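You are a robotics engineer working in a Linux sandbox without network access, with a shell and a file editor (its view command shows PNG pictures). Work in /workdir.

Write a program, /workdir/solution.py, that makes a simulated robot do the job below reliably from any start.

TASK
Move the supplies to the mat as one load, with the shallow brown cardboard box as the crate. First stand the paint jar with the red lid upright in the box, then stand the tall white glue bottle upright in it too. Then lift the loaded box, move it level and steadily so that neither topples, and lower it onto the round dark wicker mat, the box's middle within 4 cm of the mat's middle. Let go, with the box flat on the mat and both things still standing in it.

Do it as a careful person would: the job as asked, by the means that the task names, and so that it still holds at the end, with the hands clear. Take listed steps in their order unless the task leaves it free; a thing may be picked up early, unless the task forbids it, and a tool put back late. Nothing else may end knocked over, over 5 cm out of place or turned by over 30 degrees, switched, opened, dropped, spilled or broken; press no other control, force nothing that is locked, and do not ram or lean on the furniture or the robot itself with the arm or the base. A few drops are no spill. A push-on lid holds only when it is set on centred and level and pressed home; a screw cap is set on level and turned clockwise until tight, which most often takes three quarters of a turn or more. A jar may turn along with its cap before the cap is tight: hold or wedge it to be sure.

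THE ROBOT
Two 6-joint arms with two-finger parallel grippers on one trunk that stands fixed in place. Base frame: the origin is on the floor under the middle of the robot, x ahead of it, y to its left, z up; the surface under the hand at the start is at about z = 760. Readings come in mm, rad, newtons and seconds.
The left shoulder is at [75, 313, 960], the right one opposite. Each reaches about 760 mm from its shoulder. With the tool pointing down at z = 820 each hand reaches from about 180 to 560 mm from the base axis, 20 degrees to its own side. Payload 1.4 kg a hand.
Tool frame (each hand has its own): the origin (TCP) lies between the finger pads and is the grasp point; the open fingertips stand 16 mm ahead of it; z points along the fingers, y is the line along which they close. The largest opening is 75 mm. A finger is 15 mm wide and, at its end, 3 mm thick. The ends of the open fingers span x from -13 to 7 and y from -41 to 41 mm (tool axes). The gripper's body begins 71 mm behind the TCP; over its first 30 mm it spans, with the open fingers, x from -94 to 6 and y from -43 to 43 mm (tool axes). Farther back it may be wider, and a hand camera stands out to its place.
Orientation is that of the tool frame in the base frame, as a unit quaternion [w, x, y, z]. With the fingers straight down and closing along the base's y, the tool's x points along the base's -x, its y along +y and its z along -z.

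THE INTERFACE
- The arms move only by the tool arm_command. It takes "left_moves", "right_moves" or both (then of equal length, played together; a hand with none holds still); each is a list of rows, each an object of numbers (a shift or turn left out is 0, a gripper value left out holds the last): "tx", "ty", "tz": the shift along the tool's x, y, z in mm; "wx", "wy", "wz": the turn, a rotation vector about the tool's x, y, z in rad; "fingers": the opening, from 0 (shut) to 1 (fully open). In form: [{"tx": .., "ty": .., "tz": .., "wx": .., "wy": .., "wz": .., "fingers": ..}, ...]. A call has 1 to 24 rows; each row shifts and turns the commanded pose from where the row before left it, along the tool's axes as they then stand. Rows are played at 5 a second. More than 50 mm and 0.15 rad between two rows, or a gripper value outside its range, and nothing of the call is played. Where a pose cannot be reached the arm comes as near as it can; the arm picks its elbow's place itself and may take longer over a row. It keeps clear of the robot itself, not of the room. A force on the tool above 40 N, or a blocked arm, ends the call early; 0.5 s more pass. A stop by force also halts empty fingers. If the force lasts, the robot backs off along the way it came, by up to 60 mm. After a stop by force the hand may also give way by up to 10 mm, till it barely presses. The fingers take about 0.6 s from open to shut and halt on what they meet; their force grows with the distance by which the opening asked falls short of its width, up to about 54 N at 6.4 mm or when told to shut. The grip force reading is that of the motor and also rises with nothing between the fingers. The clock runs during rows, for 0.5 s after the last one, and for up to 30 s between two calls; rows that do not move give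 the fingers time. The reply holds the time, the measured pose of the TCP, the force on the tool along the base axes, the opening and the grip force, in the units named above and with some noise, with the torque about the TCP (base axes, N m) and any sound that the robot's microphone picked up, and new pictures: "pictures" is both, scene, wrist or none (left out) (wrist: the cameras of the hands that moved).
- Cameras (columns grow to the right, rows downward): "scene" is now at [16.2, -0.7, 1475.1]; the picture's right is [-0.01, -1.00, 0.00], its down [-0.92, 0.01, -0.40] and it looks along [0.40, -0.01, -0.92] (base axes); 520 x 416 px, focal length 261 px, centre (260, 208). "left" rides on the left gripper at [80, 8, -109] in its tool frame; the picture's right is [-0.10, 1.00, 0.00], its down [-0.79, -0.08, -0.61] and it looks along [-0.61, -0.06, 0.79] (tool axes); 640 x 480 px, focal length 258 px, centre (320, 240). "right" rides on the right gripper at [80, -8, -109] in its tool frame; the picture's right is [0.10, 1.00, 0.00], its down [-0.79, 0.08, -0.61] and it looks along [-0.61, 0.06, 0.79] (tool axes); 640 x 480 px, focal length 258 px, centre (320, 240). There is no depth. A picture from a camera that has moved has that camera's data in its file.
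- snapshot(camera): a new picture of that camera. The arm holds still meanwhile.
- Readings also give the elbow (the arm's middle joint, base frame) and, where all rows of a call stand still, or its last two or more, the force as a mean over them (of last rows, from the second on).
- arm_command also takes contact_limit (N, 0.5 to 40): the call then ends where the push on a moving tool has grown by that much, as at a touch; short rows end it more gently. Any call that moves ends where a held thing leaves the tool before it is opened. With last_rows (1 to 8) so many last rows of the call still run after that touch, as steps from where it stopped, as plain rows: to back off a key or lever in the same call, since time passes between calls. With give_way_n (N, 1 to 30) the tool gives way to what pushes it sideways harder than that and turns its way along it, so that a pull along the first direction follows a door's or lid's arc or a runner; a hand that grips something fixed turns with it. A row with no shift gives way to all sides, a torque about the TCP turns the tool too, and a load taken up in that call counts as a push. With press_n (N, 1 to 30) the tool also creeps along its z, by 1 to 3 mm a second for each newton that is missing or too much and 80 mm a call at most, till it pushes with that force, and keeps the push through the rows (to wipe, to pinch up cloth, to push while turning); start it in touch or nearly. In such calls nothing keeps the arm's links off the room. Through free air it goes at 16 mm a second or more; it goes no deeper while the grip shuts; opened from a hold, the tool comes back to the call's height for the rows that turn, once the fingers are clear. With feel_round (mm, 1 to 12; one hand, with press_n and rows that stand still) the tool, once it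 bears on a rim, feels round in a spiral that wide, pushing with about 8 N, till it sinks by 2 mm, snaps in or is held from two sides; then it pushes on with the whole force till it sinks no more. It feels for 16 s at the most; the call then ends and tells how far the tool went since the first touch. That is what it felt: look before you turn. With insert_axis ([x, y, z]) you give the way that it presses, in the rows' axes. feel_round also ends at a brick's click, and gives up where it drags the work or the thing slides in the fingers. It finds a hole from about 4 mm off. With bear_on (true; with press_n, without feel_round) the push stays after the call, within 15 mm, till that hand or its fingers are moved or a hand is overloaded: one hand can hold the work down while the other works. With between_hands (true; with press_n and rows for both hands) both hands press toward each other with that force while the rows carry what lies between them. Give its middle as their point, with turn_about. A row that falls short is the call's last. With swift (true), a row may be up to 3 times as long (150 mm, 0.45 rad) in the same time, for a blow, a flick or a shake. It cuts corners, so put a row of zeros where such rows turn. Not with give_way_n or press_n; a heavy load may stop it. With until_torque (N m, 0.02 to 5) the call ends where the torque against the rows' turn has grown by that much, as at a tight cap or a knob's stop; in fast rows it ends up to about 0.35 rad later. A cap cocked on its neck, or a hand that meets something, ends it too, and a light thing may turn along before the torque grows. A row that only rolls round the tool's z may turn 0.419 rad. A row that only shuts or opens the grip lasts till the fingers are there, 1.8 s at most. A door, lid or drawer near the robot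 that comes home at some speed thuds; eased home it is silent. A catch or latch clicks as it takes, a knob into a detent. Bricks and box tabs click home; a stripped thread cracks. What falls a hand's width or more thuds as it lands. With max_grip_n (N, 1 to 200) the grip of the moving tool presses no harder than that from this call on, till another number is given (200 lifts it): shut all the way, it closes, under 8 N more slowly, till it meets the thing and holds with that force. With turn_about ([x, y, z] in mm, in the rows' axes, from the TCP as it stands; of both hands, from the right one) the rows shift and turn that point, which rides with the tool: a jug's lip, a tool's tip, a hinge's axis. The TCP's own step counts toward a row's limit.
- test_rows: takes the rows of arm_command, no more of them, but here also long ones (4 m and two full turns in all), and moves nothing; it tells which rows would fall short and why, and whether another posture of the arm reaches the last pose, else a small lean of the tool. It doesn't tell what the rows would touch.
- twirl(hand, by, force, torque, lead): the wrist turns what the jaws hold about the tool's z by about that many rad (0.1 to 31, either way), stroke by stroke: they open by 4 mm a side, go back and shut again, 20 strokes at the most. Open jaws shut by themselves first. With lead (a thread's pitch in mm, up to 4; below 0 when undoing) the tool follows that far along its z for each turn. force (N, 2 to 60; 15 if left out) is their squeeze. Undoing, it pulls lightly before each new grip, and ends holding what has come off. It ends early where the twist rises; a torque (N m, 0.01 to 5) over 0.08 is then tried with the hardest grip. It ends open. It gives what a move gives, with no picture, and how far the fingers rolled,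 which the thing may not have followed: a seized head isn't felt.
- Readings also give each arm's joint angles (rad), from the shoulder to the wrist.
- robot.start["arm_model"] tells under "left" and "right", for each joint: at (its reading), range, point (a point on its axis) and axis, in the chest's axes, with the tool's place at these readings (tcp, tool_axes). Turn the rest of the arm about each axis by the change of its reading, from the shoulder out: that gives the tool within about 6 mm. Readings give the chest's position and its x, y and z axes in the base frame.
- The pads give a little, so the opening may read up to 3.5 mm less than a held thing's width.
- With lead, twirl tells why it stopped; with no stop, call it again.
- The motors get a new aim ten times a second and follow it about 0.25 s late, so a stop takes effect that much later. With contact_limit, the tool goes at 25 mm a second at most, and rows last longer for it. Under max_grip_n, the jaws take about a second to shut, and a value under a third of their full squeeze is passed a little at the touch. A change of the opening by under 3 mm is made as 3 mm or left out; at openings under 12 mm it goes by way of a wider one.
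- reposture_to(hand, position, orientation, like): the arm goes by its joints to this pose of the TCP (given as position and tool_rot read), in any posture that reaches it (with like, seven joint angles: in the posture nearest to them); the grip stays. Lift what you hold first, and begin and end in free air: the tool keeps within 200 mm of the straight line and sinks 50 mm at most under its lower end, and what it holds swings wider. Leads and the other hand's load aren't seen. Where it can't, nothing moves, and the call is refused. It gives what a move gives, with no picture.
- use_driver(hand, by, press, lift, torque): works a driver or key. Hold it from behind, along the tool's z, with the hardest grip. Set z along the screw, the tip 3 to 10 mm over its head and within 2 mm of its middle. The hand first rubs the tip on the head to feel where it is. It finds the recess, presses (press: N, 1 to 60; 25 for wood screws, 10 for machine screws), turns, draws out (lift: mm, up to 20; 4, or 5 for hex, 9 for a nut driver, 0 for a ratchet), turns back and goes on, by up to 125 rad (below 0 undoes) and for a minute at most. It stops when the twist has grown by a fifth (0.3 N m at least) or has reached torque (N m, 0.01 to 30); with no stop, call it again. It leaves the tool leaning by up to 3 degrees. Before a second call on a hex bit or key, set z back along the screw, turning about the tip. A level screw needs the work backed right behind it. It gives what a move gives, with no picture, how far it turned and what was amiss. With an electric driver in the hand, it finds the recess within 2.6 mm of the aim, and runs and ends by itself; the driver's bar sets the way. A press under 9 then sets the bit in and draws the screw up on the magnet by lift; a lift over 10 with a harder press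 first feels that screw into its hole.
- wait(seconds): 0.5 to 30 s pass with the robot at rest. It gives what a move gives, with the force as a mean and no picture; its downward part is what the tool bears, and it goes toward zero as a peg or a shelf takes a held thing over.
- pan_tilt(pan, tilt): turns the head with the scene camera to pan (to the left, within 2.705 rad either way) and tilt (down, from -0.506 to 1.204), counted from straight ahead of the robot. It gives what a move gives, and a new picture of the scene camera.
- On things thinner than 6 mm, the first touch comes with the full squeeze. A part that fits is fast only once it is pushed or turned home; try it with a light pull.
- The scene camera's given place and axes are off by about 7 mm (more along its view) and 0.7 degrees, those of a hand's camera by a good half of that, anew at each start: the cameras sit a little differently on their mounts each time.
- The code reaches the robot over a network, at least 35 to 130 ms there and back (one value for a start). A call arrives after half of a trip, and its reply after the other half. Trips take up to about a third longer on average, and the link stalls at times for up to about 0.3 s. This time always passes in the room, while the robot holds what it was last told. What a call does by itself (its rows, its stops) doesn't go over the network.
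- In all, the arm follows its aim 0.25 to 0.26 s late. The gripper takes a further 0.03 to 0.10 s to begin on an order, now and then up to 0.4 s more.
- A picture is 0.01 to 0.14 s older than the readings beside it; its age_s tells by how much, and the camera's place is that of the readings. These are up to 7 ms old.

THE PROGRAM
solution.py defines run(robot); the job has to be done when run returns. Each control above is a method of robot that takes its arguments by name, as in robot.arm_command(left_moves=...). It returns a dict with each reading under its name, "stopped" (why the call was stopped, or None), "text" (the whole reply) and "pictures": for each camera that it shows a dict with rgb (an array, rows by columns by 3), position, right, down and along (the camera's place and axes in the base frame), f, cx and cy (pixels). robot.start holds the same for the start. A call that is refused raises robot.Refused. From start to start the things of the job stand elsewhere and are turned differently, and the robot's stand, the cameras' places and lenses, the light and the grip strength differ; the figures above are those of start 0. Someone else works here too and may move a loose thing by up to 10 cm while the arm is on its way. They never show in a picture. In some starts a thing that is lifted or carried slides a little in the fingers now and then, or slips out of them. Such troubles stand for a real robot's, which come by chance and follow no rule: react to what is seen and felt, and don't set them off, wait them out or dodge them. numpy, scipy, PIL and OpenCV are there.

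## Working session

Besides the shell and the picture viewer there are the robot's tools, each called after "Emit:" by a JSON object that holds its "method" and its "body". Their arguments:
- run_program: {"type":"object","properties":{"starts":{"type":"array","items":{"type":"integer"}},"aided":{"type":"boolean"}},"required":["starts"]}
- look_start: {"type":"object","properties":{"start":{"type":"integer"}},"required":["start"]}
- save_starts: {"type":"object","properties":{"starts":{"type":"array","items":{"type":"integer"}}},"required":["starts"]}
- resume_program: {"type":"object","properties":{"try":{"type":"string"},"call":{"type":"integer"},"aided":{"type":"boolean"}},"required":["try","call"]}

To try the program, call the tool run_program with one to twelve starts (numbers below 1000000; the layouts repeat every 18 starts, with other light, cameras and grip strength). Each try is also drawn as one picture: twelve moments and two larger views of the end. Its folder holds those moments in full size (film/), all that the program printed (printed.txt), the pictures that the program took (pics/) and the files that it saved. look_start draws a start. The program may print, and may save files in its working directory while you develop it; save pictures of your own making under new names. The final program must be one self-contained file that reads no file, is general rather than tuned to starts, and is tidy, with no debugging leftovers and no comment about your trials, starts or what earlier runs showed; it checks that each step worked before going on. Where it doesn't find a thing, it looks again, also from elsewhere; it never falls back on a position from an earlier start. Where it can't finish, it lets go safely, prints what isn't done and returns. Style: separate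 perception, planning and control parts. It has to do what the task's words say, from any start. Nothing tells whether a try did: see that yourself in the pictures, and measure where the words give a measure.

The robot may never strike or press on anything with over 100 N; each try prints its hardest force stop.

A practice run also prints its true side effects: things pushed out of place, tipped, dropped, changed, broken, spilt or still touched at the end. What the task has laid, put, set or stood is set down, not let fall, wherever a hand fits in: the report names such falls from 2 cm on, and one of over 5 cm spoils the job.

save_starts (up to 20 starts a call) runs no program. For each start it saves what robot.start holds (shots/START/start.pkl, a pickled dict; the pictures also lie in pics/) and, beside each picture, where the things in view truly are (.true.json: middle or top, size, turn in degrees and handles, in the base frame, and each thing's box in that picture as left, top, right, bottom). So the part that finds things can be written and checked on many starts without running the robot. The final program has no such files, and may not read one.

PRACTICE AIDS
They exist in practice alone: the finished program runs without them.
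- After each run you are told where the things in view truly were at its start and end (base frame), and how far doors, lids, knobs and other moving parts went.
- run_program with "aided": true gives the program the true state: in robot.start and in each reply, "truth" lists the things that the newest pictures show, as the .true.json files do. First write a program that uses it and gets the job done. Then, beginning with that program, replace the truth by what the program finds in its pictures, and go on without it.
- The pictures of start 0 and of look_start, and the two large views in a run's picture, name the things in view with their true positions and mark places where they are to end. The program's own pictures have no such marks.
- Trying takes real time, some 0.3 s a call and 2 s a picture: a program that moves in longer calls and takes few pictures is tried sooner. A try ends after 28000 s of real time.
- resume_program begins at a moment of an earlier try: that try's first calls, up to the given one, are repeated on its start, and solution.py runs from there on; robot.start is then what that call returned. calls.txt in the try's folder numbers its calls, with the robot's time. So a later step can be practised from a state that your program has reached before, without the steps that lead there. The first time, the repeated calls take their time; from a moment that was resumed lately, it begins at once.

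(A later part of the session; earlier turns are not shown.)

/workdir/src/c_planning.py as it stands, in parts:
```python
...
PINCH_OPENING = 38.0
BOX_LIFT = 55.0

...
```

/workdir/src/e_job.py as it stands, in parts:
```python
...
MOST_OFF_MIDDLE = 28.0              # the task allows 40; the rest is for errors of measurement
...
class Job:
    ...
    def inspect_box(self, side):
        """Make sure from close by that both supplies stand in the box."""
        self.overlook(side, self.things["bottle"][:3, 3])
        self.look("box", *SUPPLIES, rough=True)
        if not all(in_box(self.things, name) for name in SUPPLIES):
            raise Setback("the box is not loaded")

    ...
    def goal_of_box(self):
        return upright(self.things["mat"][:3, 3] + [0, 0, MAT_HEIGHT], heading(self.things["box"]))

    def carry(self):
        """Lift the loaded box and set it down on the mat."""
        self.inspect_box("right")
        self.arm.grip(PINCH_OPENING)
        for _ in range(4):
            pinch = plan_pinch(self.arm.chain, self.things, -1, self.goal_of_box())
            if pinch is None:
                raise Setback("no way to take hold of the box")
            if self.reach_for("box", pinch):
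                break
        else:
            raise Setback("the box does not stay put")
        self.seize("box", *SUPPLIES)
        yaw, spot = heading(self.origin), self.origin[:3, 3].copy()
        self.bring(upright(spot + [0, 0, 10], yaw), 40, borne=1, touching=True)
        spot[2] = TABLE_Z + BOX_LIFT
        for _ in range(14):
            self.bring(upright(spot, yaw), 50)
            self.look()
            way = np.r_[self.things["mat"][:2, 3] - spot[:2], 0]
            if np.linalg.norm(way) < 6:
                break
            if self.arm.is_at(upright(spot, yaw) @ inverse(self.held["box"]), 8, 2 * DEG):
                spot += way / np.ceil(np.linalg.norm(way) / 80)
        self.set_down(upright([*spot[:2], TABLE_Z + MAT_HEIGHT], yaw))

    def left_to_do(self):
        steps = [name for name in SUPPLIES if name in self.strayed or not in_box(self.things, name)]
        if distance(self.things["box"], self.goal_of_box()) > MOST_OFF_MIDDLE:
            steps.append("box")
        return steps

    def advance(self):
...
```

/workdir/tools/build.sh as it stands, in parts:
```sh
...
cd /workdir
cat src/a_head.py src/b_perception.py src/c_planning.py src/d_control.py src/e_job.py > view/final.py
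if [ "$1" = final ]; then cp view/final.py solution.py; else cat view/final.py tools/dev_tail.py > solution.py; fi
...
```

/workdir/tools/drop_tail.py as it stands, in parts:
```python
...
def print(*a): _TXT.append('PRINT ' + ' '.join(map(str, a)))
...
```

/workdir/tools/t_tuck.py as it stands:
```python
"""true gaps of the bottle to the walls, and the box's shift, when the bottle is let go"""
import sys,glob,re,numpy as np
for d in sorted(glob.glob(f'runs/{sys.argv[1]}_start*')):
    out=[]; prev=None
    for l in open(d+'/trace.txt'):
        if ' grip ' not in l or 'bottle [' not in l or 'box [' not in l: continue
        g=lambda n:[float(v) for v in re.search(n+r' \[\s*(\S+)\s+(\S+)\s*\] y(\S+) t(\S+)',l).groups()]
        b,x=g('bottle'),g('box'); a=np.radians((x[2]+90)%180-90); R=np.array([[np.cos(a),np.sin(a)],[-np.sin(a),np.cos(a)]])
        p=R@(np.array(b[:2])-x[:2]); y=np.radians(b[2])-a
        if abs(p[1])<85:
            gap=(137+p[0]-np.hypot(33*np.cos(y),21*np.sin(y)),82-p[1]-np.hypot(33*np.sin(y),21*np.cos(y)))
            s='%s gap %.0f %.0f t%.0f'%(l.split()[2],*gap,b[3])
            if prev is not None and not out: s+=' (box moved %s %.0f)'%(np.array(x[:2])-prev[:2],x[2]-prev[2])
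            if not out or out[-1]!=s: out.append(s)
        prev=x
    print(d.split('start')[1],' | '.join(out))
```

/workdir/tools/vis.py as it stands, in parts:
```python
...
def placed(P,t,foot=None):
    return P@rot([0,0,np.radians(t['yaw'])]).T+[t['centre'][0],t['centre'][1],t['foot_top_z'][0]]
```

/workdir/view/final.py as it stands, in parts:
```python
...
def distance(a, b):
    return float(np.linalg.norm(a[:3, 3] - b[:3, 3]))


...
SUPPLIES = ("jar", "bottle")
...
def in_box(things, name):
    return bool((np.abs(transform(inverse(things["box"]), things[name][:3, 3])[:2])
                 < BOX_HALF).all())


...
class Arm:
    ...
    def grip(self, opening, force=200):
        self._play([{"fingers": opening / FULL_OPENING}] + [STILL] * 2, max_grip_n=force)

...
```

Emit:
{"method": "run_program", "body": {"starts": [2,4,7,9,13,16], "aided": true}}

```text
start 2: the program ran to its end; ended at 162 s after 87 calls; force stops 0; side effects: white glue tipped; picture: runs/022_start2/film.png
truly, at the start (base frame, mm): barn red paint jar middle [381.0, 218.0, 794.0], turned -1.0 degrees; gift box top [440.0, 60.0, 764.0], turned 0.0 degrees; glue bottle middle [396.0, 374.0, 847.0], turned -125.0 degrees; gift box middle [440.0, 60.0, 790.0], turned 0.0 degrees; wicker mat middle [490.0, -250.0, 764.0], turned -90.0 degrees; blank plaque middle [635.0, 180.0, 766.0], turned -86.0 degrees; rough plaque middle [630.0, 380.0, 766.0], turned -95.0 degrees
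truly, at the end (base frame, mm): barn red paint jar middle [488.0, 14.0, 802.0], turned -12.0 degrees; gift box top [444.0, -37.0, 771.0], turned -1.0 degrees; glue bottle middle [344.0, -58.0, 821.0], turned -179.0 degrees; gift box middle [444.0, -35.0, 796.0], turned -1.0 degrees; wicker mat middle [490.0, -250.0, 764.0], turned -90.0 degrees
drop 1 box y -35 t4 bottle t65;

start 4: the program ran to its end; ended at 357 s after 192 calls; force stops 0; side effects: gift box was let fall 4 cm into its place; picture: runs/022_start4/film.png
truly, at the start (base frame, mm): barn red paint jar middle [316.0, 252.0, 794.0], turned 10.0 degrees; gift box top [440.0, 10.0, 764.0], turned 0.0 degrees; glue bottle middle [452.0, 352.0, 847.0], turned 114.0 degrees; gift box middle [440.0, 10.0, 790.0], turned 0.0 degrees; wicker mat middle [490.0, -300.0, 764.0], turned -90.0 degrees; blank plaque middle [635.0, 130.0, 766.0], turned -86.0 degrees
truly, at the end (base frame, mm): barn red paint jar middle [519.0, -253.0, 806.0], turned -29.0 degrees; gift box top [487.0, -299.0, 772.0], turned 0.0 degrees; glue bottle middle [381.0, -252.0, 859.0], turned 71.0 degrees; gift box middle [487.0, -299.0, 798.0], turned 0.0 degrees; wicker mat middle [490.0, -300.0, 764.0], turned -90.0 degrees
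truly, parts that move: loaded glue stick slides from 0 (shut) to 126 (open) mm: 0 at the start, 0 to 0 on the way, 0 at the end; glue gun trigger turns from 0 (shut) to 17 (open) degrees: -0 at the start, -0 to -0 on the way, -0 at the end
drop 1 box y -5 t0 bottle t0; drop 2 box y -139 t7 bottle t7; drop 3 box y -214 t0 bottle t0; drop 4 box y -299 t0 bottle t0;

start 7: the program ran to its end; ended at 244 s after 127 calls; force stops 0; side effects: none; picture: runs/022_start7/film.png
truly, at the start (base frame, mm): barn red paint jar middle [536.0, 254.0, 794.0], turned -39.0 degrees; gift box top [490.0, 60.0, 764.0], turned 0.0 degrees; glue bottle middle [498.0, 359.0, 847.0], turned 20.0 degrees; gift box middle [490.0, 60.0, 790.0], turned 0.0 degrees; wicker mat middle [540.0, -250.0, 764.0], turned -90.0 degrees
truly, at the end (base frame, mm): barn red paint jar middle [553.0, 10.0, 801.0], turned -102.0 degrees; gift box top [498.0, -36.0, 771.0], turned -7.0 degrees; glue bottle middle [425.0, 50.0, 854.0], turned -6.0 degrees; gift box middle [498.0, -33.0, 797.0], turned -7.0 degrees; wicker mat middle [540.0, -250.0, 764.0], turned -90.0 degrees
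truly, parts that move: loaded glue stick slides from 0 (shut) to 126 (open) mm: 0 at the start, 0 to 0 on the way, 0 at the end
drop 1 box y -33 t5 bottle t19;

start 9: the program ran to its end; ended at 272 s after 147 calls; force stops 0; side effects: white glue tipped; picture: runs/022_start9/film.png
truly, at the start (base frame, mm): barn red paint jar middle [339.0, 250.0, 794.0], turned 101.0 degrees; gift box top [420.0, 105.0, 764.0], turned 177.0 degrees; glue bottle middle [497.0, 376.0, 847.0], turned -33.0 degrees; gift box middle [420.0, 105.0, 790.0], turned 177.0 degrees; wicker mat middle [490.0, -200.0, 764.0], turned -90.0 degrees; blank plaque middle [635.0, 230.0, 766.0], turned -86.0 degrees; rough plaque middle [630.0, 430.0, 766.0], turned -95.0 degrees
truly, at the end (base frame, mm): barn red paint jar middle [470.0, 125.0, 800.0], turned 138.0 degrees; gift box top [424.0, 83.0, 768.0], turned 169.0 degrees; glue bottle middle [318.0, 75.0, 819.0], turned -26.0 degrees; gift box middle [424.0, 85.0, 794.0], turned 169.0 degrees; wicker mat middle [490.0, -200.0, 764.0], turned -90.0 degrees
drop 1 box y 85 t3 bottle t66;

start 13: the program ran to its end; ended at 358 s after 200 calls; force stops 0; side effects: gift box was dropped, not set down; gift box was let fall 5 cm into its place; picture: runs/022_start13/film.png
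truly, at the start (base frame, mm): barn red paint jar middle [490.0, 163.0, 794.0], turned 89.0 degrees; gift box top [490.0, 10.0, 764.0], turned 0.0 degrees; glue bottle middle [542.0, 294.0, 847.0], turned 94.0 degrees; gift box middle [490.0, 10.0, 790.0], turned 0.0 degrees; wicker mat middle [540.0, -300.0, 764.0], turned -90.0 degrees
truly, at the end (base frame, mm): barn red paint jar middle [589.0, -240.0, 806.0], turned 75.0 degrees; gift box top [539.0, -291.0, 772.0], turned 1.0 degrees; glue bottle middle [427.0, -245.0, 859.0], turned 63.0 degrees; gift box middle [539.0, -291.0, 798.0], turned 1.0 degrees; wicker mat middle [540.0, -300.0, 764.0], turned -90.0 degrees
truly, parts that move: loaded glue stick slides from 0 (shut) to 126 (open) mm: 0 at the start, 0 to 0 on the way, 0 at the end; glue gun trigger turns from 0 (shut) to 17 (open) degrees: -0 at the start, -0 to -0 on the way, -0 at the end
drop 1 box y -84 t4 bottle t4; drop 2 box y -77 t4 bottle t4; drop 3 box y -166 t0 bottle t0; drop 4 box y -291 t0 bottle t0;

start 16: the program ran to its end; ended at 365 s after 163 calls; force stops 0; side effects: white glue tipped; gift box was dropped, not set down; gift box was let fall 5 cm into its place; picture: runs/022_start16/film.png
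truly, at the start (base frame, mm): barn red paint jar middle [474.0, 282.0, 794.0], turned -81.0 degrees; gift box top [440.0, 110.0, 764.0], turned 0.0 degrees; glue bottle middle [424.0, 379.0, 847.0], turned 66.0 degrees; gift box middle [440.0, 110.0, 790.0], turned 0.0 degrees; wicker mat middle [490.0, -200.0, 764.0], turned -90.0 degrees; blank plaque middle [635.0, 230.0, 766.0], turned -86.0 degrees; rough plaque middle [630.0, 430.0, 766.0], turned -95.0 degrees; wood offcut middle [645.0, 93.0, 764.0], turned -50.0 degrees
truly, at the end (base frame, mm): barn red paint jar middle [485.0, 118.0, 798.0], turned 176.0 degrees; gift box top [427.0, 123.0, 764.0], turned 2.0 degrees; glue bottle middle [361.0, 92.0, 814.0], turned 18.0 degrees; gift box middle [427.0, 123.0, 790.0], turned 2.0 degrees; wicker mat middle [490.0, -200.0, 764.0], turned -90.0 degrees
```

```bash
cd /workdir; for s in 16; do echo == $s; awk '/r grip \(0, 200\)/{p=1} p' runs/022_start$s/trace.txt | grep -v "bias\|see\|held" | head -22 | cut -c1-160 | sed 's/  */ /g'; done; for s in 2 7 9; do echo == $s; grep -B5 "^DROP" runs/022_start$s/trace.txt | grep -v "bias\|see\|held\|slide" | cut -c1-160| sed 's/  */ /g'; done; python tools/t_tuck.py 022 | cut -c1-120
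```

```text
== 16
100 193.0 r grip (0, 200) w 2.4/54 jar [492. 99.] y157 t0 z764 | bottle [334. 166.] y25 t0 z764 | box [438. 110.] y0 t0 z760
 slide [ 1. -1. 0.7] [-0.2 -0. 0.2]
102 196.9 r bring to [412. 30. 805.] err [2.3 1.9 0.6] [-0. -0.6 -0.4] w 2.4/54 b1 box [441. 110.] y-1 t2 z762
103 199.1 r bring to [412. 30. 850.] err [ 3.2 0.4 -5. ] [ 0. -0.4 -0.5] w 2.4/54 b1 box [441. 111.] y-1 t2 z801
 slide [-0.3 0.1 1. ] [ 1.3 -0.3 0.2]
105 201.3 r bring to [411. 30. 851.] err [1.4 2.2 1.9] [ 0.3 -0.2 0.1] w 2.4/54 b1 box [436. 112.] y0 t1 z814
106 203.4 r grip (0, 2) w 0.0/6 jar [485. 118.] y176 t0 z764 | bottle [361. 92.] y18 t68 z762 | box [427. 123.] y2 t0 z760
109 206.8 r grip (38.0,) w 38.1/0 jar [485. 118.] y176 t0 z764 | bottle [361. 92.] y18 t68 z762 | box [427. 123.] y2 t0 z760
110 208.7 r rise to [421. 45. 935.] err [ 1.3 -0.6 -8.3] [-0.6 0.4 -0.1] w 38.1/0 b0 
111 210.5 r hover to [ 379. 3. 1015.] err [ 1. -1.6 0.6] [-0.1 -0.3 -0. ] w 38.1/0 b0 
112 215.9 r park to [ 200. -580. 1015.] err [-0.1 0.8 0.4] [-0.1 0.2 0. ] w 38.1/0 b0 
114 219.4 r grip (75.0,) w 75.0/0 jar [485. 118.] y176 t0 z764 | bottle [361. 92.] y18 t68 z762 | box [427. 123.] y2 t0 z760
115 224.8 r hover to [ 270. 12. 1015.] err [ 0.2 -1.7 4.1] [ 0.2 -0.8 -0.2] w 75.0/0 b0 
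117 231.2 r park to [ 200. -580. 1015.] err [ 0.6 -0.6 -1.9] [ 0.4 -0.2 0.1] w 75.0/0 b0 
119 234.4 r grip (75.0,) w 75.0/0 jar [485. 118.] y176 t0 z764 | bottle [361. 92.] y18 t68 z762 | box [427. 123.] y2 t0 z760
120 239.4 r hover to [ 211. -36. 1015.] err [ 0.1 -0. 1.5] [-0.2 -0.4 -0.1] w 75.0/0 b0 
122 245.4 r park to [ 200. -580. 1015.] err [-0.8 1.2 -2.4] [ 0.3 -0.1 -0.1] w 75.0/0 b0 
124 248.7 r grip (75.0,) w 75.0/0 jar [485. 118.] y176 t0 z764 | bottle [361. 92.] y18 t68 z762 | box [427. 123.] y2 t0 z760
125 254.1 r hover to [ 249. 6. 1015.] err [0.7 1.2 4.3] [ 0.2 -0.4 -0.4] w 75.0/0 b0 
127 260.5 r park to [ 200. -580. 1015.] err [-0.7 1. -0.8] [0.3 0.1 0.1] w 75.0/0 b0 
129 263.6 r grip (75.0,) w 75.0/0 jar [485. 118.] y176 t0 z764 | bottle [361. 92.] y18 t68 z762 | box [427. 123.] y2 t0 z760
130 269.1 r hover to [ 270. 12. 1015.] err [1.2 0.2 1.5] [-0. -0.6 -0.1] w 75.0/0 b0 
== 2
 79 147.8 r bring to [ 398. -112. 855.] err [0.6 1.8 2.3] [-0.1 0.1 -0.3] w 2.4/52 b1 box [445. -13.] y-1 t1 z816
 80 149.1 r grip (0, 2) w 15.6/17 jar [494. 4.] y-17 t21 z772 | bottle [342. 61.] y-177 t27 z766 | box [445. -23.] y-1 t21 z760
 82 152.0 r grip (38.0,) w 37.9/0 jar [495. 22.] y-14 t13 z763 | bottle [343. 52.] y180 t21 z765 | box [445. -29.] y-1 t13 z760
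DROP 1 jar [495. 22.] y-14 t13 z763 | bottle [343. 52.] y180 t21 z765 | box [445. -29.] y-1 t13 z760
== 7
119 228.9 r bring to [ 480. -103. 854.] err [-0.4 -0.5 0.9] [-0. 0. -0.3] w 2.4/57 b1 box [500. -17.] y-6 t1 z812
120 230.4 r grip (0, 2) w 15.4/10 jar [553. 21.] y-101 t20 z764 | bottle [425. 68.] y-7 t27 z766 | box [500. -24.] y-6 t20 z760
122 233.3 r grip (38.0,) w 38.4/0 jar [553. 16.] y-101 t12 z764 | bottle [425. 58.] y-6 t23 z766 | box [500. -30.] y-6 t12 z760
DROP 1 jar [553. 16.] y-101 t12 z764 | bottle [425. 58.] y-6 t23 z766 | box [500. -30.] y-6 t12 z760
== 9
139 257.4 r bring to [390. 18. 849.] err [1.3 1.4 2.7] [ 0.6 -0.2 0. ] w 2.3/52 b1 box [425. 103.] y171 t5 z800
140 258.7 r grip (0, 2) w 12.2/10 jar [483. 106.] y142 t16 z787 | bottle [348. 180.] y-42 t17 z766 | box [426. 97.] y170 t16 z760
142 261.6 r grip (38.0,) w 38.0/0 jar [478. 135.] y139 t11 z762 | bottle [355. 175.] y-32 t11 z763 | box [426. 92.] y169 t11 z760
DROP 1 jar [478. 135.] y139 t11 z762 | bottle [355. 175.] y-32 t11 z763 | box [426. 92.] y169 t11 z760
13 l gap 2 1 t0 (box moved [0. 1.] 0) | r gap 2 1 t0 | r gap 1 -15 t17 | r gap 3 -4 t4 | r gap 3 -3 t5 | r gap 4 3 t4 | 
16 l gap 2 2 t0 (box moved [-2.  0.] 0) | r gap 2 2 t0 | r gap 38 89 t68
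2 l gap 0 5 t0 (box moved [-2.  0.] 0) | r gap 0 5 t0 | r gap -0 -21 t27 | r gap 1 -18 t21
4 l gap 2 2 t0 (box moved [0. 1.] -1) | r gap 2 2 t0 | r gap -0 -13 t15 | r gap 2 2 t0 | r gap 2 -4 t7 | r gap 1 -5 t7 |
7 l gap 3 3 t0 (box moved [-1.  0.] 0) | r gap 3 3 t0 | r gap 19 8 t0 | r gap 20 -23 t27 | r gap 20 -19 t23
9 l gap 2 4 t0 (box moved [-1.  1.] -1) | r gap 2 4 t0 | r gap 22 9 t0 | r gap 22 10 t0 | r gap 16 -11 t17 | r gap 20 -9
```

```bash
cd /workdir; python - <<'E'
from PIL import Image
import glob
im=Image.new('RGB',(1280,960))
for i,s in enumerate((16,7,2,9)):
    f=Image.open(f'runs/022_start{s}/film.png').crop((200,720,520,900)).resize((640,360),Image.LANCZOS)
    im.paste(f,((i%2)*640,(i//2)*360))
im.crop((0,0,1280,720)).save('view/a.png')
E
```

```text
(no output)
```

View /workdir/view/a.png

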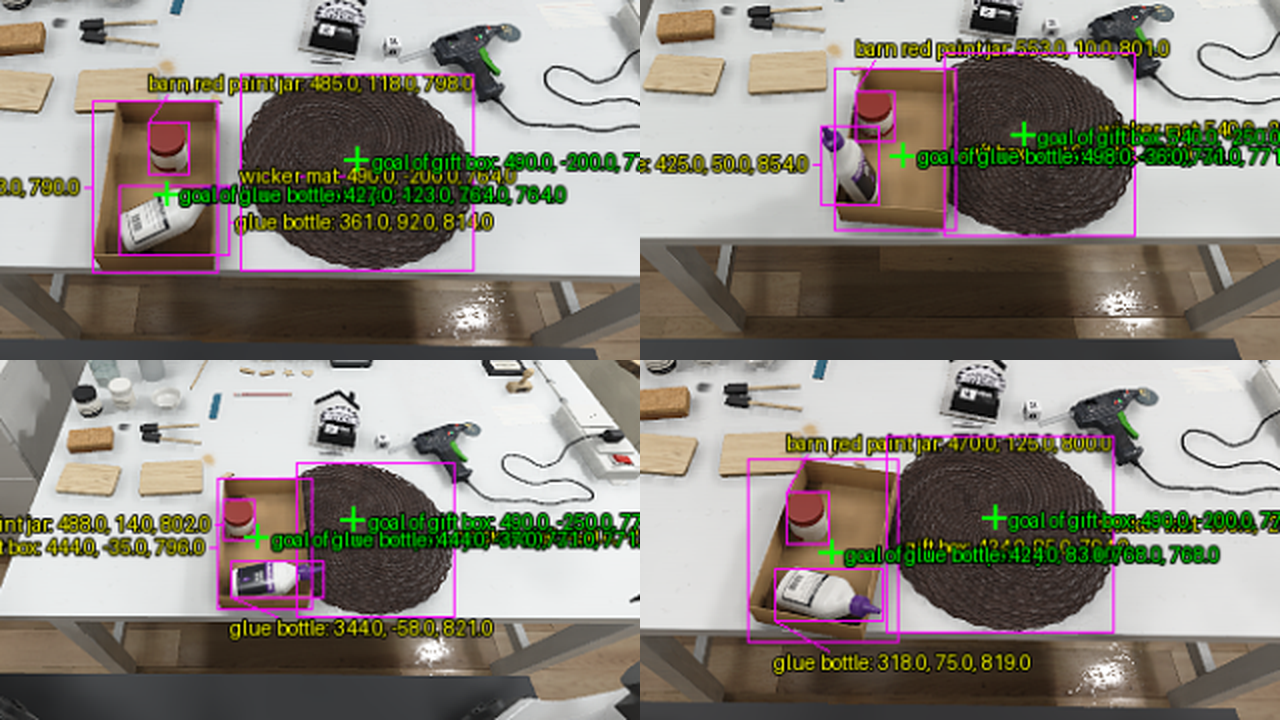

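```bash
cd /workdir; for s in 7 9; do echo == $s; awk '/r grip \(0, 200\)/{p=1} p' runs/022_start$s/trace.txt | grep -v "bias\|see\|held \|park\|hover\|rise\|reach_for" | sed '/grip (0, 2)/,$d' | cut -c1-160 | sed 's/  */ /g'; done
```

```text
== 7
 90 173.7 r grip (0, 200) w 2.2/57 jar [539. 50.] y-90 t0 z764 | bottle [383. 111.] y-44 t0 z764 | box [489. 59.] y0 t0 z760
 slide [ 2.2 -1. 0. ] [-0.6 0.3 0.1]
 92 177.5 r bring to [463. -25. 805.] err [ 1.2 1.2 -1. ] [-0.1 -0.5 -0.1] w 2.2/56 b1 box [493. 60.] y-1 t2 z760
 93 179.7 r bring to [463. -25. 850.] err [ 2. -0.9 -7.3] [-0.4 0.1 -0.4] w 2.4/57 b1 box [492. 59.] y-1 t3 z795
 slide [-0.2 0.2 1.4] [ 1.1 -0.3 0.2]
 95 181.9 r bring to [462. -25. 852.] err [12.3 16.4 27. ] [ 5.2 -3.9 -0.3] w 0.0/44 b1 box [490. 55.] y-6 t0 z760
 98 185.5 r grip (38.0,) w 38.0/0 jar [540. 74.] y-102 t0 z764 | bottle [411. 117.] y-7 t0 z764 | box [490. 55.] y-6 t0 z760
103 198.3 r grip (75.0,) w 75.0/0 jar [540. 74.] y-102 t0 z764 | bottle [411. 117.] y-7 t0 z764 | box [490. 55.] y-6 t0 z760
107 207.2 r grip (38.0,) w 38.0/0 jar [540. 74.] y-102 t0 z764 | bottle [411. 117.] y-7 t0 z764 | box [490. 55.] y-6 t0 z760
114 218.8 r grip (0, 200) w 2.2/57 jar [540. 75.] y-101 t0 z764 | bottle [411. 118.] y-7 t0 z764 | box [490. 56.] y-6 t0 z760
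 slide [0.8 0.9 0.3] [-0.4 0.1 0.3]
116 222.7 r bring to [468. -28. 808.] err [ 1.3 0.6 -1.6] [ 0.4 -0.3 -0. ] w 2.4/57 b1 box [491. 55.] y-6 t2 z760
117 224.9 r bring to [468. -28. 853.] err [ 1.8 1.2 -5.1] [ 0.1 -0.3 -0. ] w 2.4/56 b1 box [493. 54.] y-6 t2 z800
 slide [0.2 0.2 1.1] [ 0.8 -0.7 0.2]
119 228.9 r bring to [ 480. -103. 854.] err [-0.4 -0.5 0.9] [-0. 0. -0.3] w 2.4/57 b1 box [500. -17.] y-6 t1 z812
== 9
112 206.3 r grip (0, 200) w 2.3/51 jar [473. 88.] y144 t0 z764 | bottle [316. 163.] y-50 t0 z764 | box [420. 105.] y176 t0 z760
 slide [ 0.9 -3.5 3.6] [-0.4 -0.1 -0.3]
114 210.1 r bring to [381. 20. 806.] err [3.9 1.6 3.3] [ 0.5 -0.4 -0.4] w 2.3/51 b1 box [424. 105.] y176 t2 z766
115 212.3 r bring to [381. 20. 851.] err [14.1 16.3 23.5] [ 5.1 -3.5 -0.5] w 0.0/39 b1 box [420. 100.] y170 t0 z760
118 215.8 r grip (38.0,) w 38.0/0 jar [479. 104.] y140 t0 z764 | bottle [344. 161.] y-46 t0 z764 | box [420. 100.] y170 t0 z760
123 228.5 r grip (75.0,) w 74.9/0 jar [479. 104.] y140 t0 z764 | bottle [344. 161.] y-46 t0 z764 | box [420. 100.] y170 t0 z760
127 237.9 r grip (38.0,) w 38.0/0 jar [479. 104.] y140 t0 z764 | bottle [344. 161.] y-46 t0 z764 | box [420. 100.] y170 t0 z760
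134 249.2 r grip (0, 200) w 2.3/51 jar [479. 105.] y140 t0 z764 | bottle [344. 161.] y-46 t0 z764 | box [420. 101.] y170 t0 z760
 slide [-1.3 0.9 -1.5] [-0.1 -0. 0.3]
136 253.0 r bring to [387. 18. 804.] err [ 2.2 2.9 -0.9] [ 0.7 -0.4 -0. ] w 2.3/52 b1 box [422. 103.] y171 t2 z762
137 255.2 r bring to [387. 18. 849.] err [ 1.1 2.9 -7.4] [0.1 0.1 0.1] w 2.3/51 b1 box [421. 103.] y171 t2 z798
 slide [ 2.6 -0.7 -1.6] [-0.1 2.6 0.1]
139 257.4 r bring to [390. 18. 849.] err [1.3 1.4 2.7] [ 0.6 -0.2 0. ] w 2.3/52 b1 box [425. 103.] y171 t5 z800
```

```bash
cd /workdir; python - <<'E'
import sys
sys.path.insert(0,'tools'); from ed import *
sub('c_planning.py','BOX_LIFT = 55.0','BOX_LIFT = 38.0')
sub('e_job.py','''        self.inspect_box("right")
        self.arm.grip(PINCH_OPENING)
''','''        self.strayed.discard("box")
        self.inspect_box("right")
        self.arm.grip(PINCH_OPENING)
''')
sub('e_job.py','''        steps = [name for name in SUPPLIES if name in self.strayed or not in_box(self.things, name)]
        if distance(self.things["box"], self.goal_of_box()) > MOST_OFF_MIDDLE:
            steps.append("box")
        return steps
''','''        placed = {name: in_box(self.things, name) for name in SUPPLIES}
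        placed["box"] = distance(self.things["box"], self.goal_of_box()) < MOST_OFF_MIDDLE
        return [name for name in placed if name in self.strayed or not placed[name]]
''')
E
tools/build.sh
```

```text
1231 view/final.py
```

Emit:
{"method": "run_program", "body": {"starts": [400,401,402,403,404,405,406,407,408,409,410,411]}}

```text
start 400: the program ran to its end; ended at 199 s after 105 calls; force stops 0; side effects: none; picture: runs/023_start400/film.png
truly, at the start (base frame, mm): barn red paint jar middle [316.0, 252.0, 794.0], turned 11.0 degrees; gift box top [440.0, 10.0, 764.0], turned 0.0 degrees; glue bottle middle [452.0, 352.0, 847.0], turned 114.0 degrees; gift box middle [440.0, 10.0, 790.0], turned 0.0 degrees; wicker mat middle [490.0, -300.0, 764.0], turned -90.0 degrees; rough plaque middle [630.0, 330.0, 766.0], turned -95.0 degrees; blank plaque middle [635.0, 130.0, 766.0], turned -86.0 degrees; wood offcut middle [645.0, -7.0, 764.0], turned -50.0 degrees
truly, at the end (base frame, mm): barn red paint jar middle [534.0, -314.0, 806.0], turned -15.0 degrees; gift box top [484.0, -303.0, 772.0], turned -1.0 degrees; glue bottle middle [373.0, -252.0, 859.0], turned 64.0 degrees; gift box middle [484.0, -303.0, 798.0], turned -1.0 degrees; wicker mat middle [490.0, -300.0, 764.0], turned -90.0 degrees
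truly, parts that move: loaded glue stick slides from 0 (shut) to 126 (open) mm: 0 at the start, 0 to 0 on the way, 0 at the end; glue gun trigger turns from 0 (shut) to 17 (open) degrees: -0 at the start, -0 to -0 on the way, -0 at the end
Done: the box is on the mat, and the jar and the bottle stand in it.

start 401: the program ran to its end; ended at 193 s after 102 calls; force stops 0; side effects: none; picture: runs/023_start401/film.png
truly, at the start (base frame, mm): barn red paint jar middle [399.0, 185.0, 794.0], turned 125.0 degrees; gift box top [490.0, 10.0, 764.0], turned 0.0 degrees; glue bottle middle [452.0, 303.0, 847.0], turned -68.0 degrees; gift box middle [490.0, 10.0, 790.0], turned 0.0 degrees; wicker mat middle [540.0, -300.0, 764.0], turned -90.0 degrees; blank plaque middle [685.0, 130.0, 766.0], turned -86.0 degrees; rough plaque middle [680.0, 330.0, 766.0], turned -95.0 degrees
truly, at the end (base frame, mm): barn red paint jar middle [590.0, -312.0, 806.0], turned 126.0 degrees; gift box top [533.0, -300.0, 772.0], turned -1.0 degrees; glue bottle middle [420.0, -249.0, 859.0], turned -107.0 degrees; gift box middle [533.0, -300.0, 798.0], turned -1.0 degrees; wicker mat middle [540.0, -300.0, 764.0], turned -90.0 degrees
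truly, parts that move: loaded glue stick slides from 0 (shut) to 126 (open) mm: 0 at the start, 0 to 0 on the way, 0 at the end; glue gun trigger turns from 0 (shut) to 17 (open) degrees: -0 at the start, -0 to -0 on the way, -0 at the end
Done: the box is on the mat, and the jar and the bottle stand in it.

start 402: the program ran to its end; ended at 380 s after 200 calls; force stops 0; side effects: none; picture: runs/023_start402/film.png
truly, at the start (base frame, mm): barn red paint jar middle [412.0, 222.0, 794.0], turned 65.0 degrees; gift box top [440.0, 10.0, 764.0], turned 0.0 degrees; glue bottle middle [506.0, 174.0, 847.0], turned 40.0 degrees; gift box middle [440.0, 10.0, 790.0], turned 0.0 degrees; wicker mat middle [490.0, -300.0, 764.0], turned -90.0 degrees
truly, at the end (base frame, mm): barn red paint jar middle [535.0, -301.0, 806.0], turned 30.0 degrees; gift box top [482.0, -299.0, 772.0], turned -4.0 degrees; glue bottle middle [384.0, -245.0, 859.0], turned 40.0 degrees; gift box middle [482.0, -299.0, 798.0], turned -4.0 degrees; wicker mat middle [490.0, -300.0, 764.0], turned -90.0 degrees
truly, parts that move: loaded glue stick slides from 0 (shut) to 126 (open) mm: 0 at the start, 0 to 0 on the way, 0 at the end; glue gun trigger turns from 0 (shut) to 17 (open) degrees: -0 at the start, -0 to -0 on the way, -0 at the end
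Setback: stopped in row 5 (left hand): the held thing left the tool
Setback: stopped in row 6 (left hand): the held thing left the tool
Setback: stopped in row 6 (left hand): the held thing left the tool
Setback: stopped in row 5 (right hand): the held thing left the tool
Done: the box is on the mat, and the jar and the bottle stand in it.

start 403: the program ran to its end; ended at 203 s after 101 calls; force stops 0; side effects: none; picture: runs/023_start403/film.png
truly, at the start (base frame, mm): barn red paint jar middle [536.0, 254.0, 794.0], turned -39.0 degrees; gift box top [490.0, 60.0, 764.0], turned 0.0 degrees; glue bottle middle [498.0, 359.0, 847.0], turned 20.0 degrees; gift box middle [490.0, 60.0, 790.0], turned 0.0 degrees; wicker mat middle [540.0, -250.0, 764.0], turned -90.0 degrees
truly, at the end (base frame, mm): barn red paint jar middle [584.0, -261.0, 806.0], turned -91.0 degrees; gift box top [534.0, -251.0, 772.0], turned 0.0 degrees; glue bottle middle [431.0, -193.0, 859.0], turned -21.0 degrees; gift box middle [534.0, -251.0, 798.0], turned 0.0 degrees; wicker mat middle [540.0, -250.0, 764.0], turned -90.0 degrees
truly, parts that move: loaded glue stick slides from 0 (shut) to 126 (open) mm: 0 at the start, 0 to 0 on the way, 0 at the end; glue gun trigger turns from 0 (shut) to 17 (open) degrees: -0 at the start, -0 to -0 on the way, -0 at the end
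Done: the box is on the mat, and the jar and the bottle stand in it.

start 404: the program ran to its end; ended at 197 s after 99 calls; force stops 0; side effects: none; picture: runs/023_start404/film.png
truly, at the start (base frame, mm): barn red paint jar middle [412.0, 253.0, 794.0], turned -79.0 degrees; gift box top [440.0, 110.0, 764.0], turned 0.0 degrees; glue bottle middle [490.0, 408.0, 847.0], turned 35.0 degrees; gift box middle [440.0, 110.0, 790.0], turned 0.0 degrees; wicker mat middle [490.0, -200.0, 764.0], turned -90.0 degrees; blank plaque middle [635.0, 230.0, 766.0], turned -86.0 degrees; rough plaque middle [630.0, 430.0, 766.0], turned -95.0 degrees
truly, at the end (base frame, mm): barn red paint jar middle [541.0, -207.0, 806.0], turned -35.0 degrees; gift box top [490.0, -199.0, 772.0], turned 1.0 degrees; glue bottle middle [386.0, -146.0, 859.0], turned -7.0 degrees; gift box middle [490.0, -199.0, 798.0], turned 1.0 degrees; wicker mat middle [490.0, -200.0, 764.0], turned -90.0 degrees
truly, parts that move: loaded glue stick slides from 0 (shut) to 126 (open) mm: 0 at the start, 0 to 0 on the way, 0 at the end; glue gun trigger turns from 0 (shut) to 17 (open) degrees: -0 at the start, -0 to -0 on the way, -0 at the end
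Done: the box is on the mat, and the jar and the bottle stand in it.

start 405: the program ran to its end; ended at 253 s after 129 calls; force stops 0; side effects: none; picture: runs/023_start405/film.png
truly, at the start (base frame, mm): barn red paint jar middle [339.0, 250.0, 794.0], turned 101.0 degrees; gift box top [420.0, 105.0, 764.0], turned 177.0 degrees; glue bottle middle [497.0, 376.0, 847.0], turned -33.0 degrees; gift box middle [420.0, 105.0, 790.0], turned 177.0 degrees; wicker mat middle [490.0, -200.0, 764.0], turned -90.0 degrees; blank plaque middle [635.0, 230.0, 766.0], turned -86.0 degrees; wood offcut middle [645.0, 93.0, 764.0], turned -50.0 degrees; rough plaque middle [630.0, 430.0, 766.0], turned -95.0 degrees
truly, at the end (base frame, mm): barn red paint jar middle [539.0, -212.0, 806.0], turned 143.0 degrees; gift box top [490.0, -198.0, 772.0], turned 176.0 degrees; glue bottle middle [379.0, -141.0, 859.0], turned -105.0 degrees; gift box middle [490.0, -198.0, 798.0], turned 176.0 degrees; wicker mat middle [490.0, -200.0, 764.0], turned -90.0 degrees
truly, parts that move: loaded glue stick slides from 0 (shut) to 126 (open) mm: 0 at the start, 0 to 0 on the way, 0 at the end; glue gun trigger turns from 0 (shut) to 17 (open) degrees: -0 at the start, -0 to -0 on the way, -0 at the end
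Setback: stopped in row 9 (left hand): the held thing left the tool
Done: the box is on the mat, and the jar and the bottle stand in it.

start 406: the program ran to its end; ended at 193 s after 104 calls; force stops 0; side effects: none; picture: runs/023_start406/film.png
truly, at the start (base frame, mm): barn red paint jar middle [373.0, 259.0, 794.0], turned 44.0 degrees; gift box top [440.0, 110.0, 764.0], turned 0.0 degrees; glue bottle middle [325.0, 395.0, 847.0], turned -170.0 degrees; gift box middle [440.0, 110.0, 790.0], turned 0.0 degrees; wicker mat middle [490.0, -200.0, 764.0], turned -90.0 degrees; blank plaque middle [635.0, 230.0, 766.0], turned -86.0 degrees; rough plaque middle [630.0, 430.0, 766.0], turned -95.0 degrees
truly, at the end (base frame, mm): barn red paint jar middle [539.0, -210.0, 806.0], turned 43.0 degrees; gift box top [487.0, -201.0, 772.0], turned 0.0 degrees; glue bottle middle [382.0, -147.0, 859.0], turned 143.0 degrees; gift box middle [487.0, -201.0, 798.0], turned 0.0 degrees; wicker mat middle [490.0, -200.0, 764.0], turned -90.0 degrees
truly, parts that move: loaded glue stick slides from 0 (shut) to 126 (open) mm: 0 at the start, 0 to 0 on the way, 0 at the end; glue gun trigger turns from 0 (shut) to 17 (open) degrees: -0 at the start, -0 to -0 on the way, -0 at the end
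Done: the box is on the mat, and the jar and the bottle stand in it.

start 407: the program ran to its end; ended at 201 s after 106 calls; force stops 0; side effects: none; picture: runs/023_start407/film.png
truly, at the start (base frame, mm): barn red paint jar middle [417.0, 308.0, 794.0], turned -33.0 degrees; gift box top [353.0, 133.0, 764.0], turned -1.0 degrees; glue bottle middle [320.0, 439.0, 847.0], turned -171.0 degrees; gift box middle [353.0, 133.0, 790.0], turned -1.0 degrees; wicker mat middle [440.0, -200.0, 764.0], turned -90.0 degrees; blank plaque middle [585.0, 230.0, 766.0], turned -86.0 degrees; wood offcut middle [569.0, 41.0, 764.0], turned -105.0 degrees; rough plaque middle [580.0, 430.0, 766.0], turned -95.0 degrees; wood offcut middle [595.0, 93.0, 764.0], turned -50.0 degrees
truly, at the end (base frame, mm): barn red paint jar middle [490.0, -206.0, 806.0], turned -63.0 degrees; gift box top [439.0, -198.0, 772.0], turned 0.0 degrees; glue bottle middle [330.0, -147.0, 859.0], turned 125.0 degrees; gift box middle [439.0, -198.0, 798.0], turned 0.0 degrees; wicker mat middle [440.0, -200.0, 764.0], turned -90.0 degrees
truly, parts that move: loaded glue stick slides from 0 (shut) to 126 (open) mm: 0 at the start, 0 to 0 on the way, 0 at the end; glue gun trigger turns from 0 (shut) to 17 (open) degrees: -0 at the start, -0 to -0 on the way, -0 at the end
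Done: the box is on the mat, and the jar and the bottle stand in it.

start 408: the program ran to its end; ended at 383 s after 178 calls; force stops 0; side effects: white glue tipped; picture: runs/023_start408/film.png
truly, at the start (base frame, mm): barn red paint jar middle [412.0, 358.0, 794.0], turned -51.0 degrees; gift box top [490.0, 110.0, 764.0], turned 0.0 degrees; glue bottle middle [463.0, 456.0, 847.0], turned -144.0 degrees; gift box middle [490.0, 110.0, 790.0], turned 0.0 degrees; wicker mat middle [540.0, -200.0, 764.0], turned -90.0 degrees
truly, at the end (base frame, mm): barn red paint jar middle [556.0, 44.0, 803.0], turned -122.0 degrees; gift box top [504.0, 47.0, 769.0], turned -1.0 degrees; glue bottle middle [423.0, 90.0, 818.0], turned -180.0 degrees; gift box middle [504.0, 49.0, 795.0], turned -1.0 degrees; wicker mat middle [540.0, -200.0, 764.0], turned -90.0 degrees
Setback: stopped in row 7 (left hand): the held thing left the tool
Setback: stopped in row 14 (right hand): the held thing left the tool
Setback: the right hand does not see the bottle
Setback: the right hand does not see the bottle
Setback: the right hand does not see the bottle
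Setback: the right hand does not see the bottle
Setback: the right hand does not see the bottle
Setback: the right hand does not see the bottle
Setback: the right hand does not see the bottle
Setback: the right hand does not see the bottle
Setback: the right hand does not see the bottle
Setback: the right hand does not see the bottle
Not done: the box is not on the middle of the mat; a last close look has not shown both supplies standing in the box

start 409: the program ran to its end; ended at 199 s after 108 calls; force stops 0; side effects: none; picture: runs/023_start409/film.png
truly, at the start (base frame, mm): barn red paint jar middle [490.0, 163.0, 794.0], turned 89.0 degrees; gift box top [490.0, 10.0, 764.0], turned 0.0 degrees; glue bottle middle [542.0, 294.0, 847.0], turned 94.0 degrees; gift box middle [490.0, 10.0, 790.0], turned 0.0 degrees; wicker mat middle [540.0, -300.0, 764.0], turned -90.0 degrees; blank plaque middle [685.0, 130.0, 766.0], turned -86.0 degrees; rough plaque middle [680.0, 330.0, 766.0], turned -95.0 degrees; wood offcut middle [695.0, -7.0, 764.0], turned -50.0 degrees
truly, at the end (base frame, mm): barn red paint jar middle [592.0, -315.0, 806.0], turned 73.0 degrees; gift box top [535.0, -300.0, 772.0], turned 0.0 degrees; glue bottle middle [425.0, -249.0, 859.0], turned 56.0 degrees; gift box middle [535.0, -300.0, 798.0], turned 0.0 degrees; wicker mat middle [540.0, -300.0, 764.0], turned -90.0 degrees
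truly, parts that move: loaded glue stick slides from 0 (shut) to 126 (open) mm: 0 at the start, 0 to 0 on the way, 0 at the end; glue gun trigger turns from 0 (shut) to 17 (open) degrees: -0 at the start, -0 to -0 on the way, -0 at the end
Done: the box is on the mat, and the jar and the bottle stand in it.

start 410: the program ran to its end; ended at 263 s after 145 calls; force stops 0; side effects: none; picture: runs/023_start410/film.png
truly, at the start (base frame, mm): barn red paint jar middle [418.0, 223.0, 794.0], turned 30.0 degrees; gift box top [440.0, 60.0, 764.0], turned 0.0 degrees; glue bottle middle [482.0, 415.0, 847.0], turned 116.0 degrees; gift box middle [440.0, 60.0, 790.0], turned 0.0 degrees; wicker mat middle [490.0, -250.0, 764.0], turned -90.0 degrees
truly, at the end (base frame, mm): barn red paint jar middle [539.0, -251.0, 806.0], turned -6.0 degrees; gift box top [490.0, -249.0, 772.0], turned -2.0 degrees; glue bottle middle [381.0, -196.0, 859.0], turned 59.0 degrees; gift box middle [490.0, -249.0, 798.0], turned -2.0 degrees; wicker mat middle [490.0, -250.0, 764.0], turned -90.0 degrees
truly, parts that move: loaded glue stick slides from 0 (shut) to 126 (open) mm: 0 at the start, 0 to 0 on the way, 0 at the end; glue gun trigger turns from 0 (shut) to 17 (open) degrees: -0 at the start, -0 to -0 on the way, -0 at the end
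Setback: stopped in row 10 (right hand): the held thing left the tool
Done: the box is on the mat, and the jar and the bottle stand in it.

start 411: the program ran to its end; ended at 195 s after 104 calls; force stops 0; side effects: none; picture: runs/023_start411/film.png
truly, at the start (base frame, mm): barn red paint jar middle [299.0, 176.0, 794.0], turned 99.0 degrees; gift box top [390.0, 10.0, 764.0], turned 0.0 degrees; glue bottle middle [415.0, 244.0, 847.0], turned -57.0 degrees; gift box middle [390.0, 10.0, 790.0], turned 0.0 degrees; wicker mat middle [440.0, -300.0, 764.0], turned -90.0 degrees; blank plaque middle [585.0, 130.0, 766.0], turned -86.0 degrees; wood offcut middle [595.0, -7.0, 764.0], turned -50.0 degrees; rough plaque middle [580.0, 330.0, 766.0], turned -95.0 degrees
truly, at the end (base frame, mm): barn red paint jar middle [486.0, -311.0, 806.0], turned 86.0 degrees; gift box top [435.0, -300.0, 772.0], turned -2.0 degrees; glue bottle middle [322.0, -247.0, 859.0], turned -95.0 degrees; gift box middle [435.0, -300.0, 798.0], turned -2.0 degrees; wicker mat middle [440.0, -300.0, 764.0], turned -90.0 degrees
truly, parts that move: loaded glue stick slides from 0 (shut) to 126 (open) mm: 0 at the start, 0 to 0 on the way, 0 at the end; glue gun trigger turns from 0 (shut) to 17 (open) degrees: -0 at the start, -0 to -0 on the way, -0 at the end
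Done: the box is on the mat, and the jar and the bottle stand in it.
```

```bash
cd /workdir; for s in 408 410 402; do echo == $s; awk '/r grip \(0, 200\)/{p=1} p' runs/023_start$s/trace.txt | grep -v "bias\|see\|park\|hover\|rise\|reach_for" | sed '/grip (38/,$d' | cut -c1-130 | sed 's/  */ /g'; done; python - <<'E'
import pickle
L=pickle.load(open('runs/023_start408/log.pkl','rb'))
print([i for i,e in enumerate(L) if 'right' in e[2].get('pictures',{})])
E
```

```text
== 408
 97 187.1 r grip (0, 200) w 2.3/56 
 slide [ 2. -1.1 0.2] [-0.1 -0.2 0.2]
 held lean [-0.5 -0.8]
 99 191.1 r bring to [456. 21. 804.] err [3.6 2.7 2.9] [ 0.6 -0.9 -0.2] w 2.3/57 b1 
100 192.7 r bring to [456. 21. 832.] err [ 3.6 3.2 -4.4] [ 0.7 -0.4 -0. ] w 2.3/57 b1 
 slide [ 0.3 0.2 -0.3] [ 1.6 -0.4 -0.1]
 held lean [-0.3 1.3]
 STOPPED stopped in row 14 (right hand): the held thing left the tool; the commanded pose is now the measured one
102 197.8 r bring to [470. -56. 832.] err [ 9.2 13. 17.5] [ 4.1 -2.4 0.1] w 0.0/44 b1 
PRINT Setback: stopped in row 14 (right hand): the held thing left the tool
== 410
 86 158.3 r grip (0, 200) w 2.3/58 
 slide [0.3 0.4 0.2] [-0.9 -0.3 0.2]
 held lean [-0.4 -1.2]
 88 162.2 r bring to [403. -40. 809.] err [ 1.1 2.9 -2.1] [ 0.4 -0.3 -0.1] w 2.3/58 b1 
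 89 164.0 r bring to [403. -40. 837.] err [ 0.7 -0.5 -5.7] [ 0. -0.2 -0.2] w 2.3/58 b1 
 slide [-0.9 0.2 1.5] [ 1.3 -0.5 0.1]
 held lean [-0.2 1.4]
 STOPPED stopped in row 10 (right hand): the held thing left the tool; the commanded pose is now the measured one
 91 167.8 r bring to [ 414. -117. 838.] err [16.1 27.3 21.7] [ 4.8 -4.1 -1. ] w 0.0/44 b1 
PRINT Setback: stopped in row 10 (right hand): the held thing left the tool
== 402
148 277.9 r grip (0, 200) w 2.4/50 
 slide [ 0.5 -0.3 1.5] [-0.7 -0.1 0.3]
 held lean [-0.2 -1. ]
150 281.9 r bring to [390. -74. 810.] err [ 2. 3.4 -1.8] [ 0.6 -0.2 0.3] w 2.4/51 b1 
151 283.8 r bring to [390. -74. 838.] err [ 1.2 1. -5.4] [ 0.2 -0.2 -0.3] w 2.4/50 b1 
 slide [ 1.3 -0. 1.7] [ 1.1 -0.3 0.1]
 held lean [-0. 1.1]
153 286.2 r bring to [391. -74. 840.] err [-0.6 1.5 1.4] [-0.1 -0. -0.3] w 2.4/50 b1 
 slide [ 0.1 -0. -0.1] [ 0.1 -0.1 0.1]
 held lean [-0.1 0.4]
155 290.6 r bring to [ 403. -151. 840.] err [-3. -2.5 -0.8] [-0.3 0.6 0. ] w 2.4/50 b1 
 slide [ 1.8 -0.3 0. ] [ 0.1 -3.5 0. ]
 held lean [-2.6 -0. ]
157 293.0 r bring to [ 404. -151. 841.] err [-0.4 -1.3 3. ] [ 0.2 -0.3 0.2] w 2.4/50 b1 
 slide [ 0.4 0. -0.3] [ 0.1 -0.1 0. ]
 held lean [-0.5 -0.1]
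 STOPPED stopped in row 5 (right hand): the held thing left the tool; the commanded pose is now the measured one
159 296.0 r bring to [ 416. -228. 840.] err [ 9.4 63.2 16.8] [ 4.4 -3.5 0.3] w 0.0/39 b1 
PRINT Setback: stopped in row 5 (right hand): the held thing left the tool
[0, 85, 88, 90, 92, 94, 96, 98, 101, 113, 120, 127, 134, 141, 148, 155, 162, 169, 176]
```

```bash
cd /workdir; python tools/show.py 023_start408 85 98 101 113
```

```text
(no output)
```

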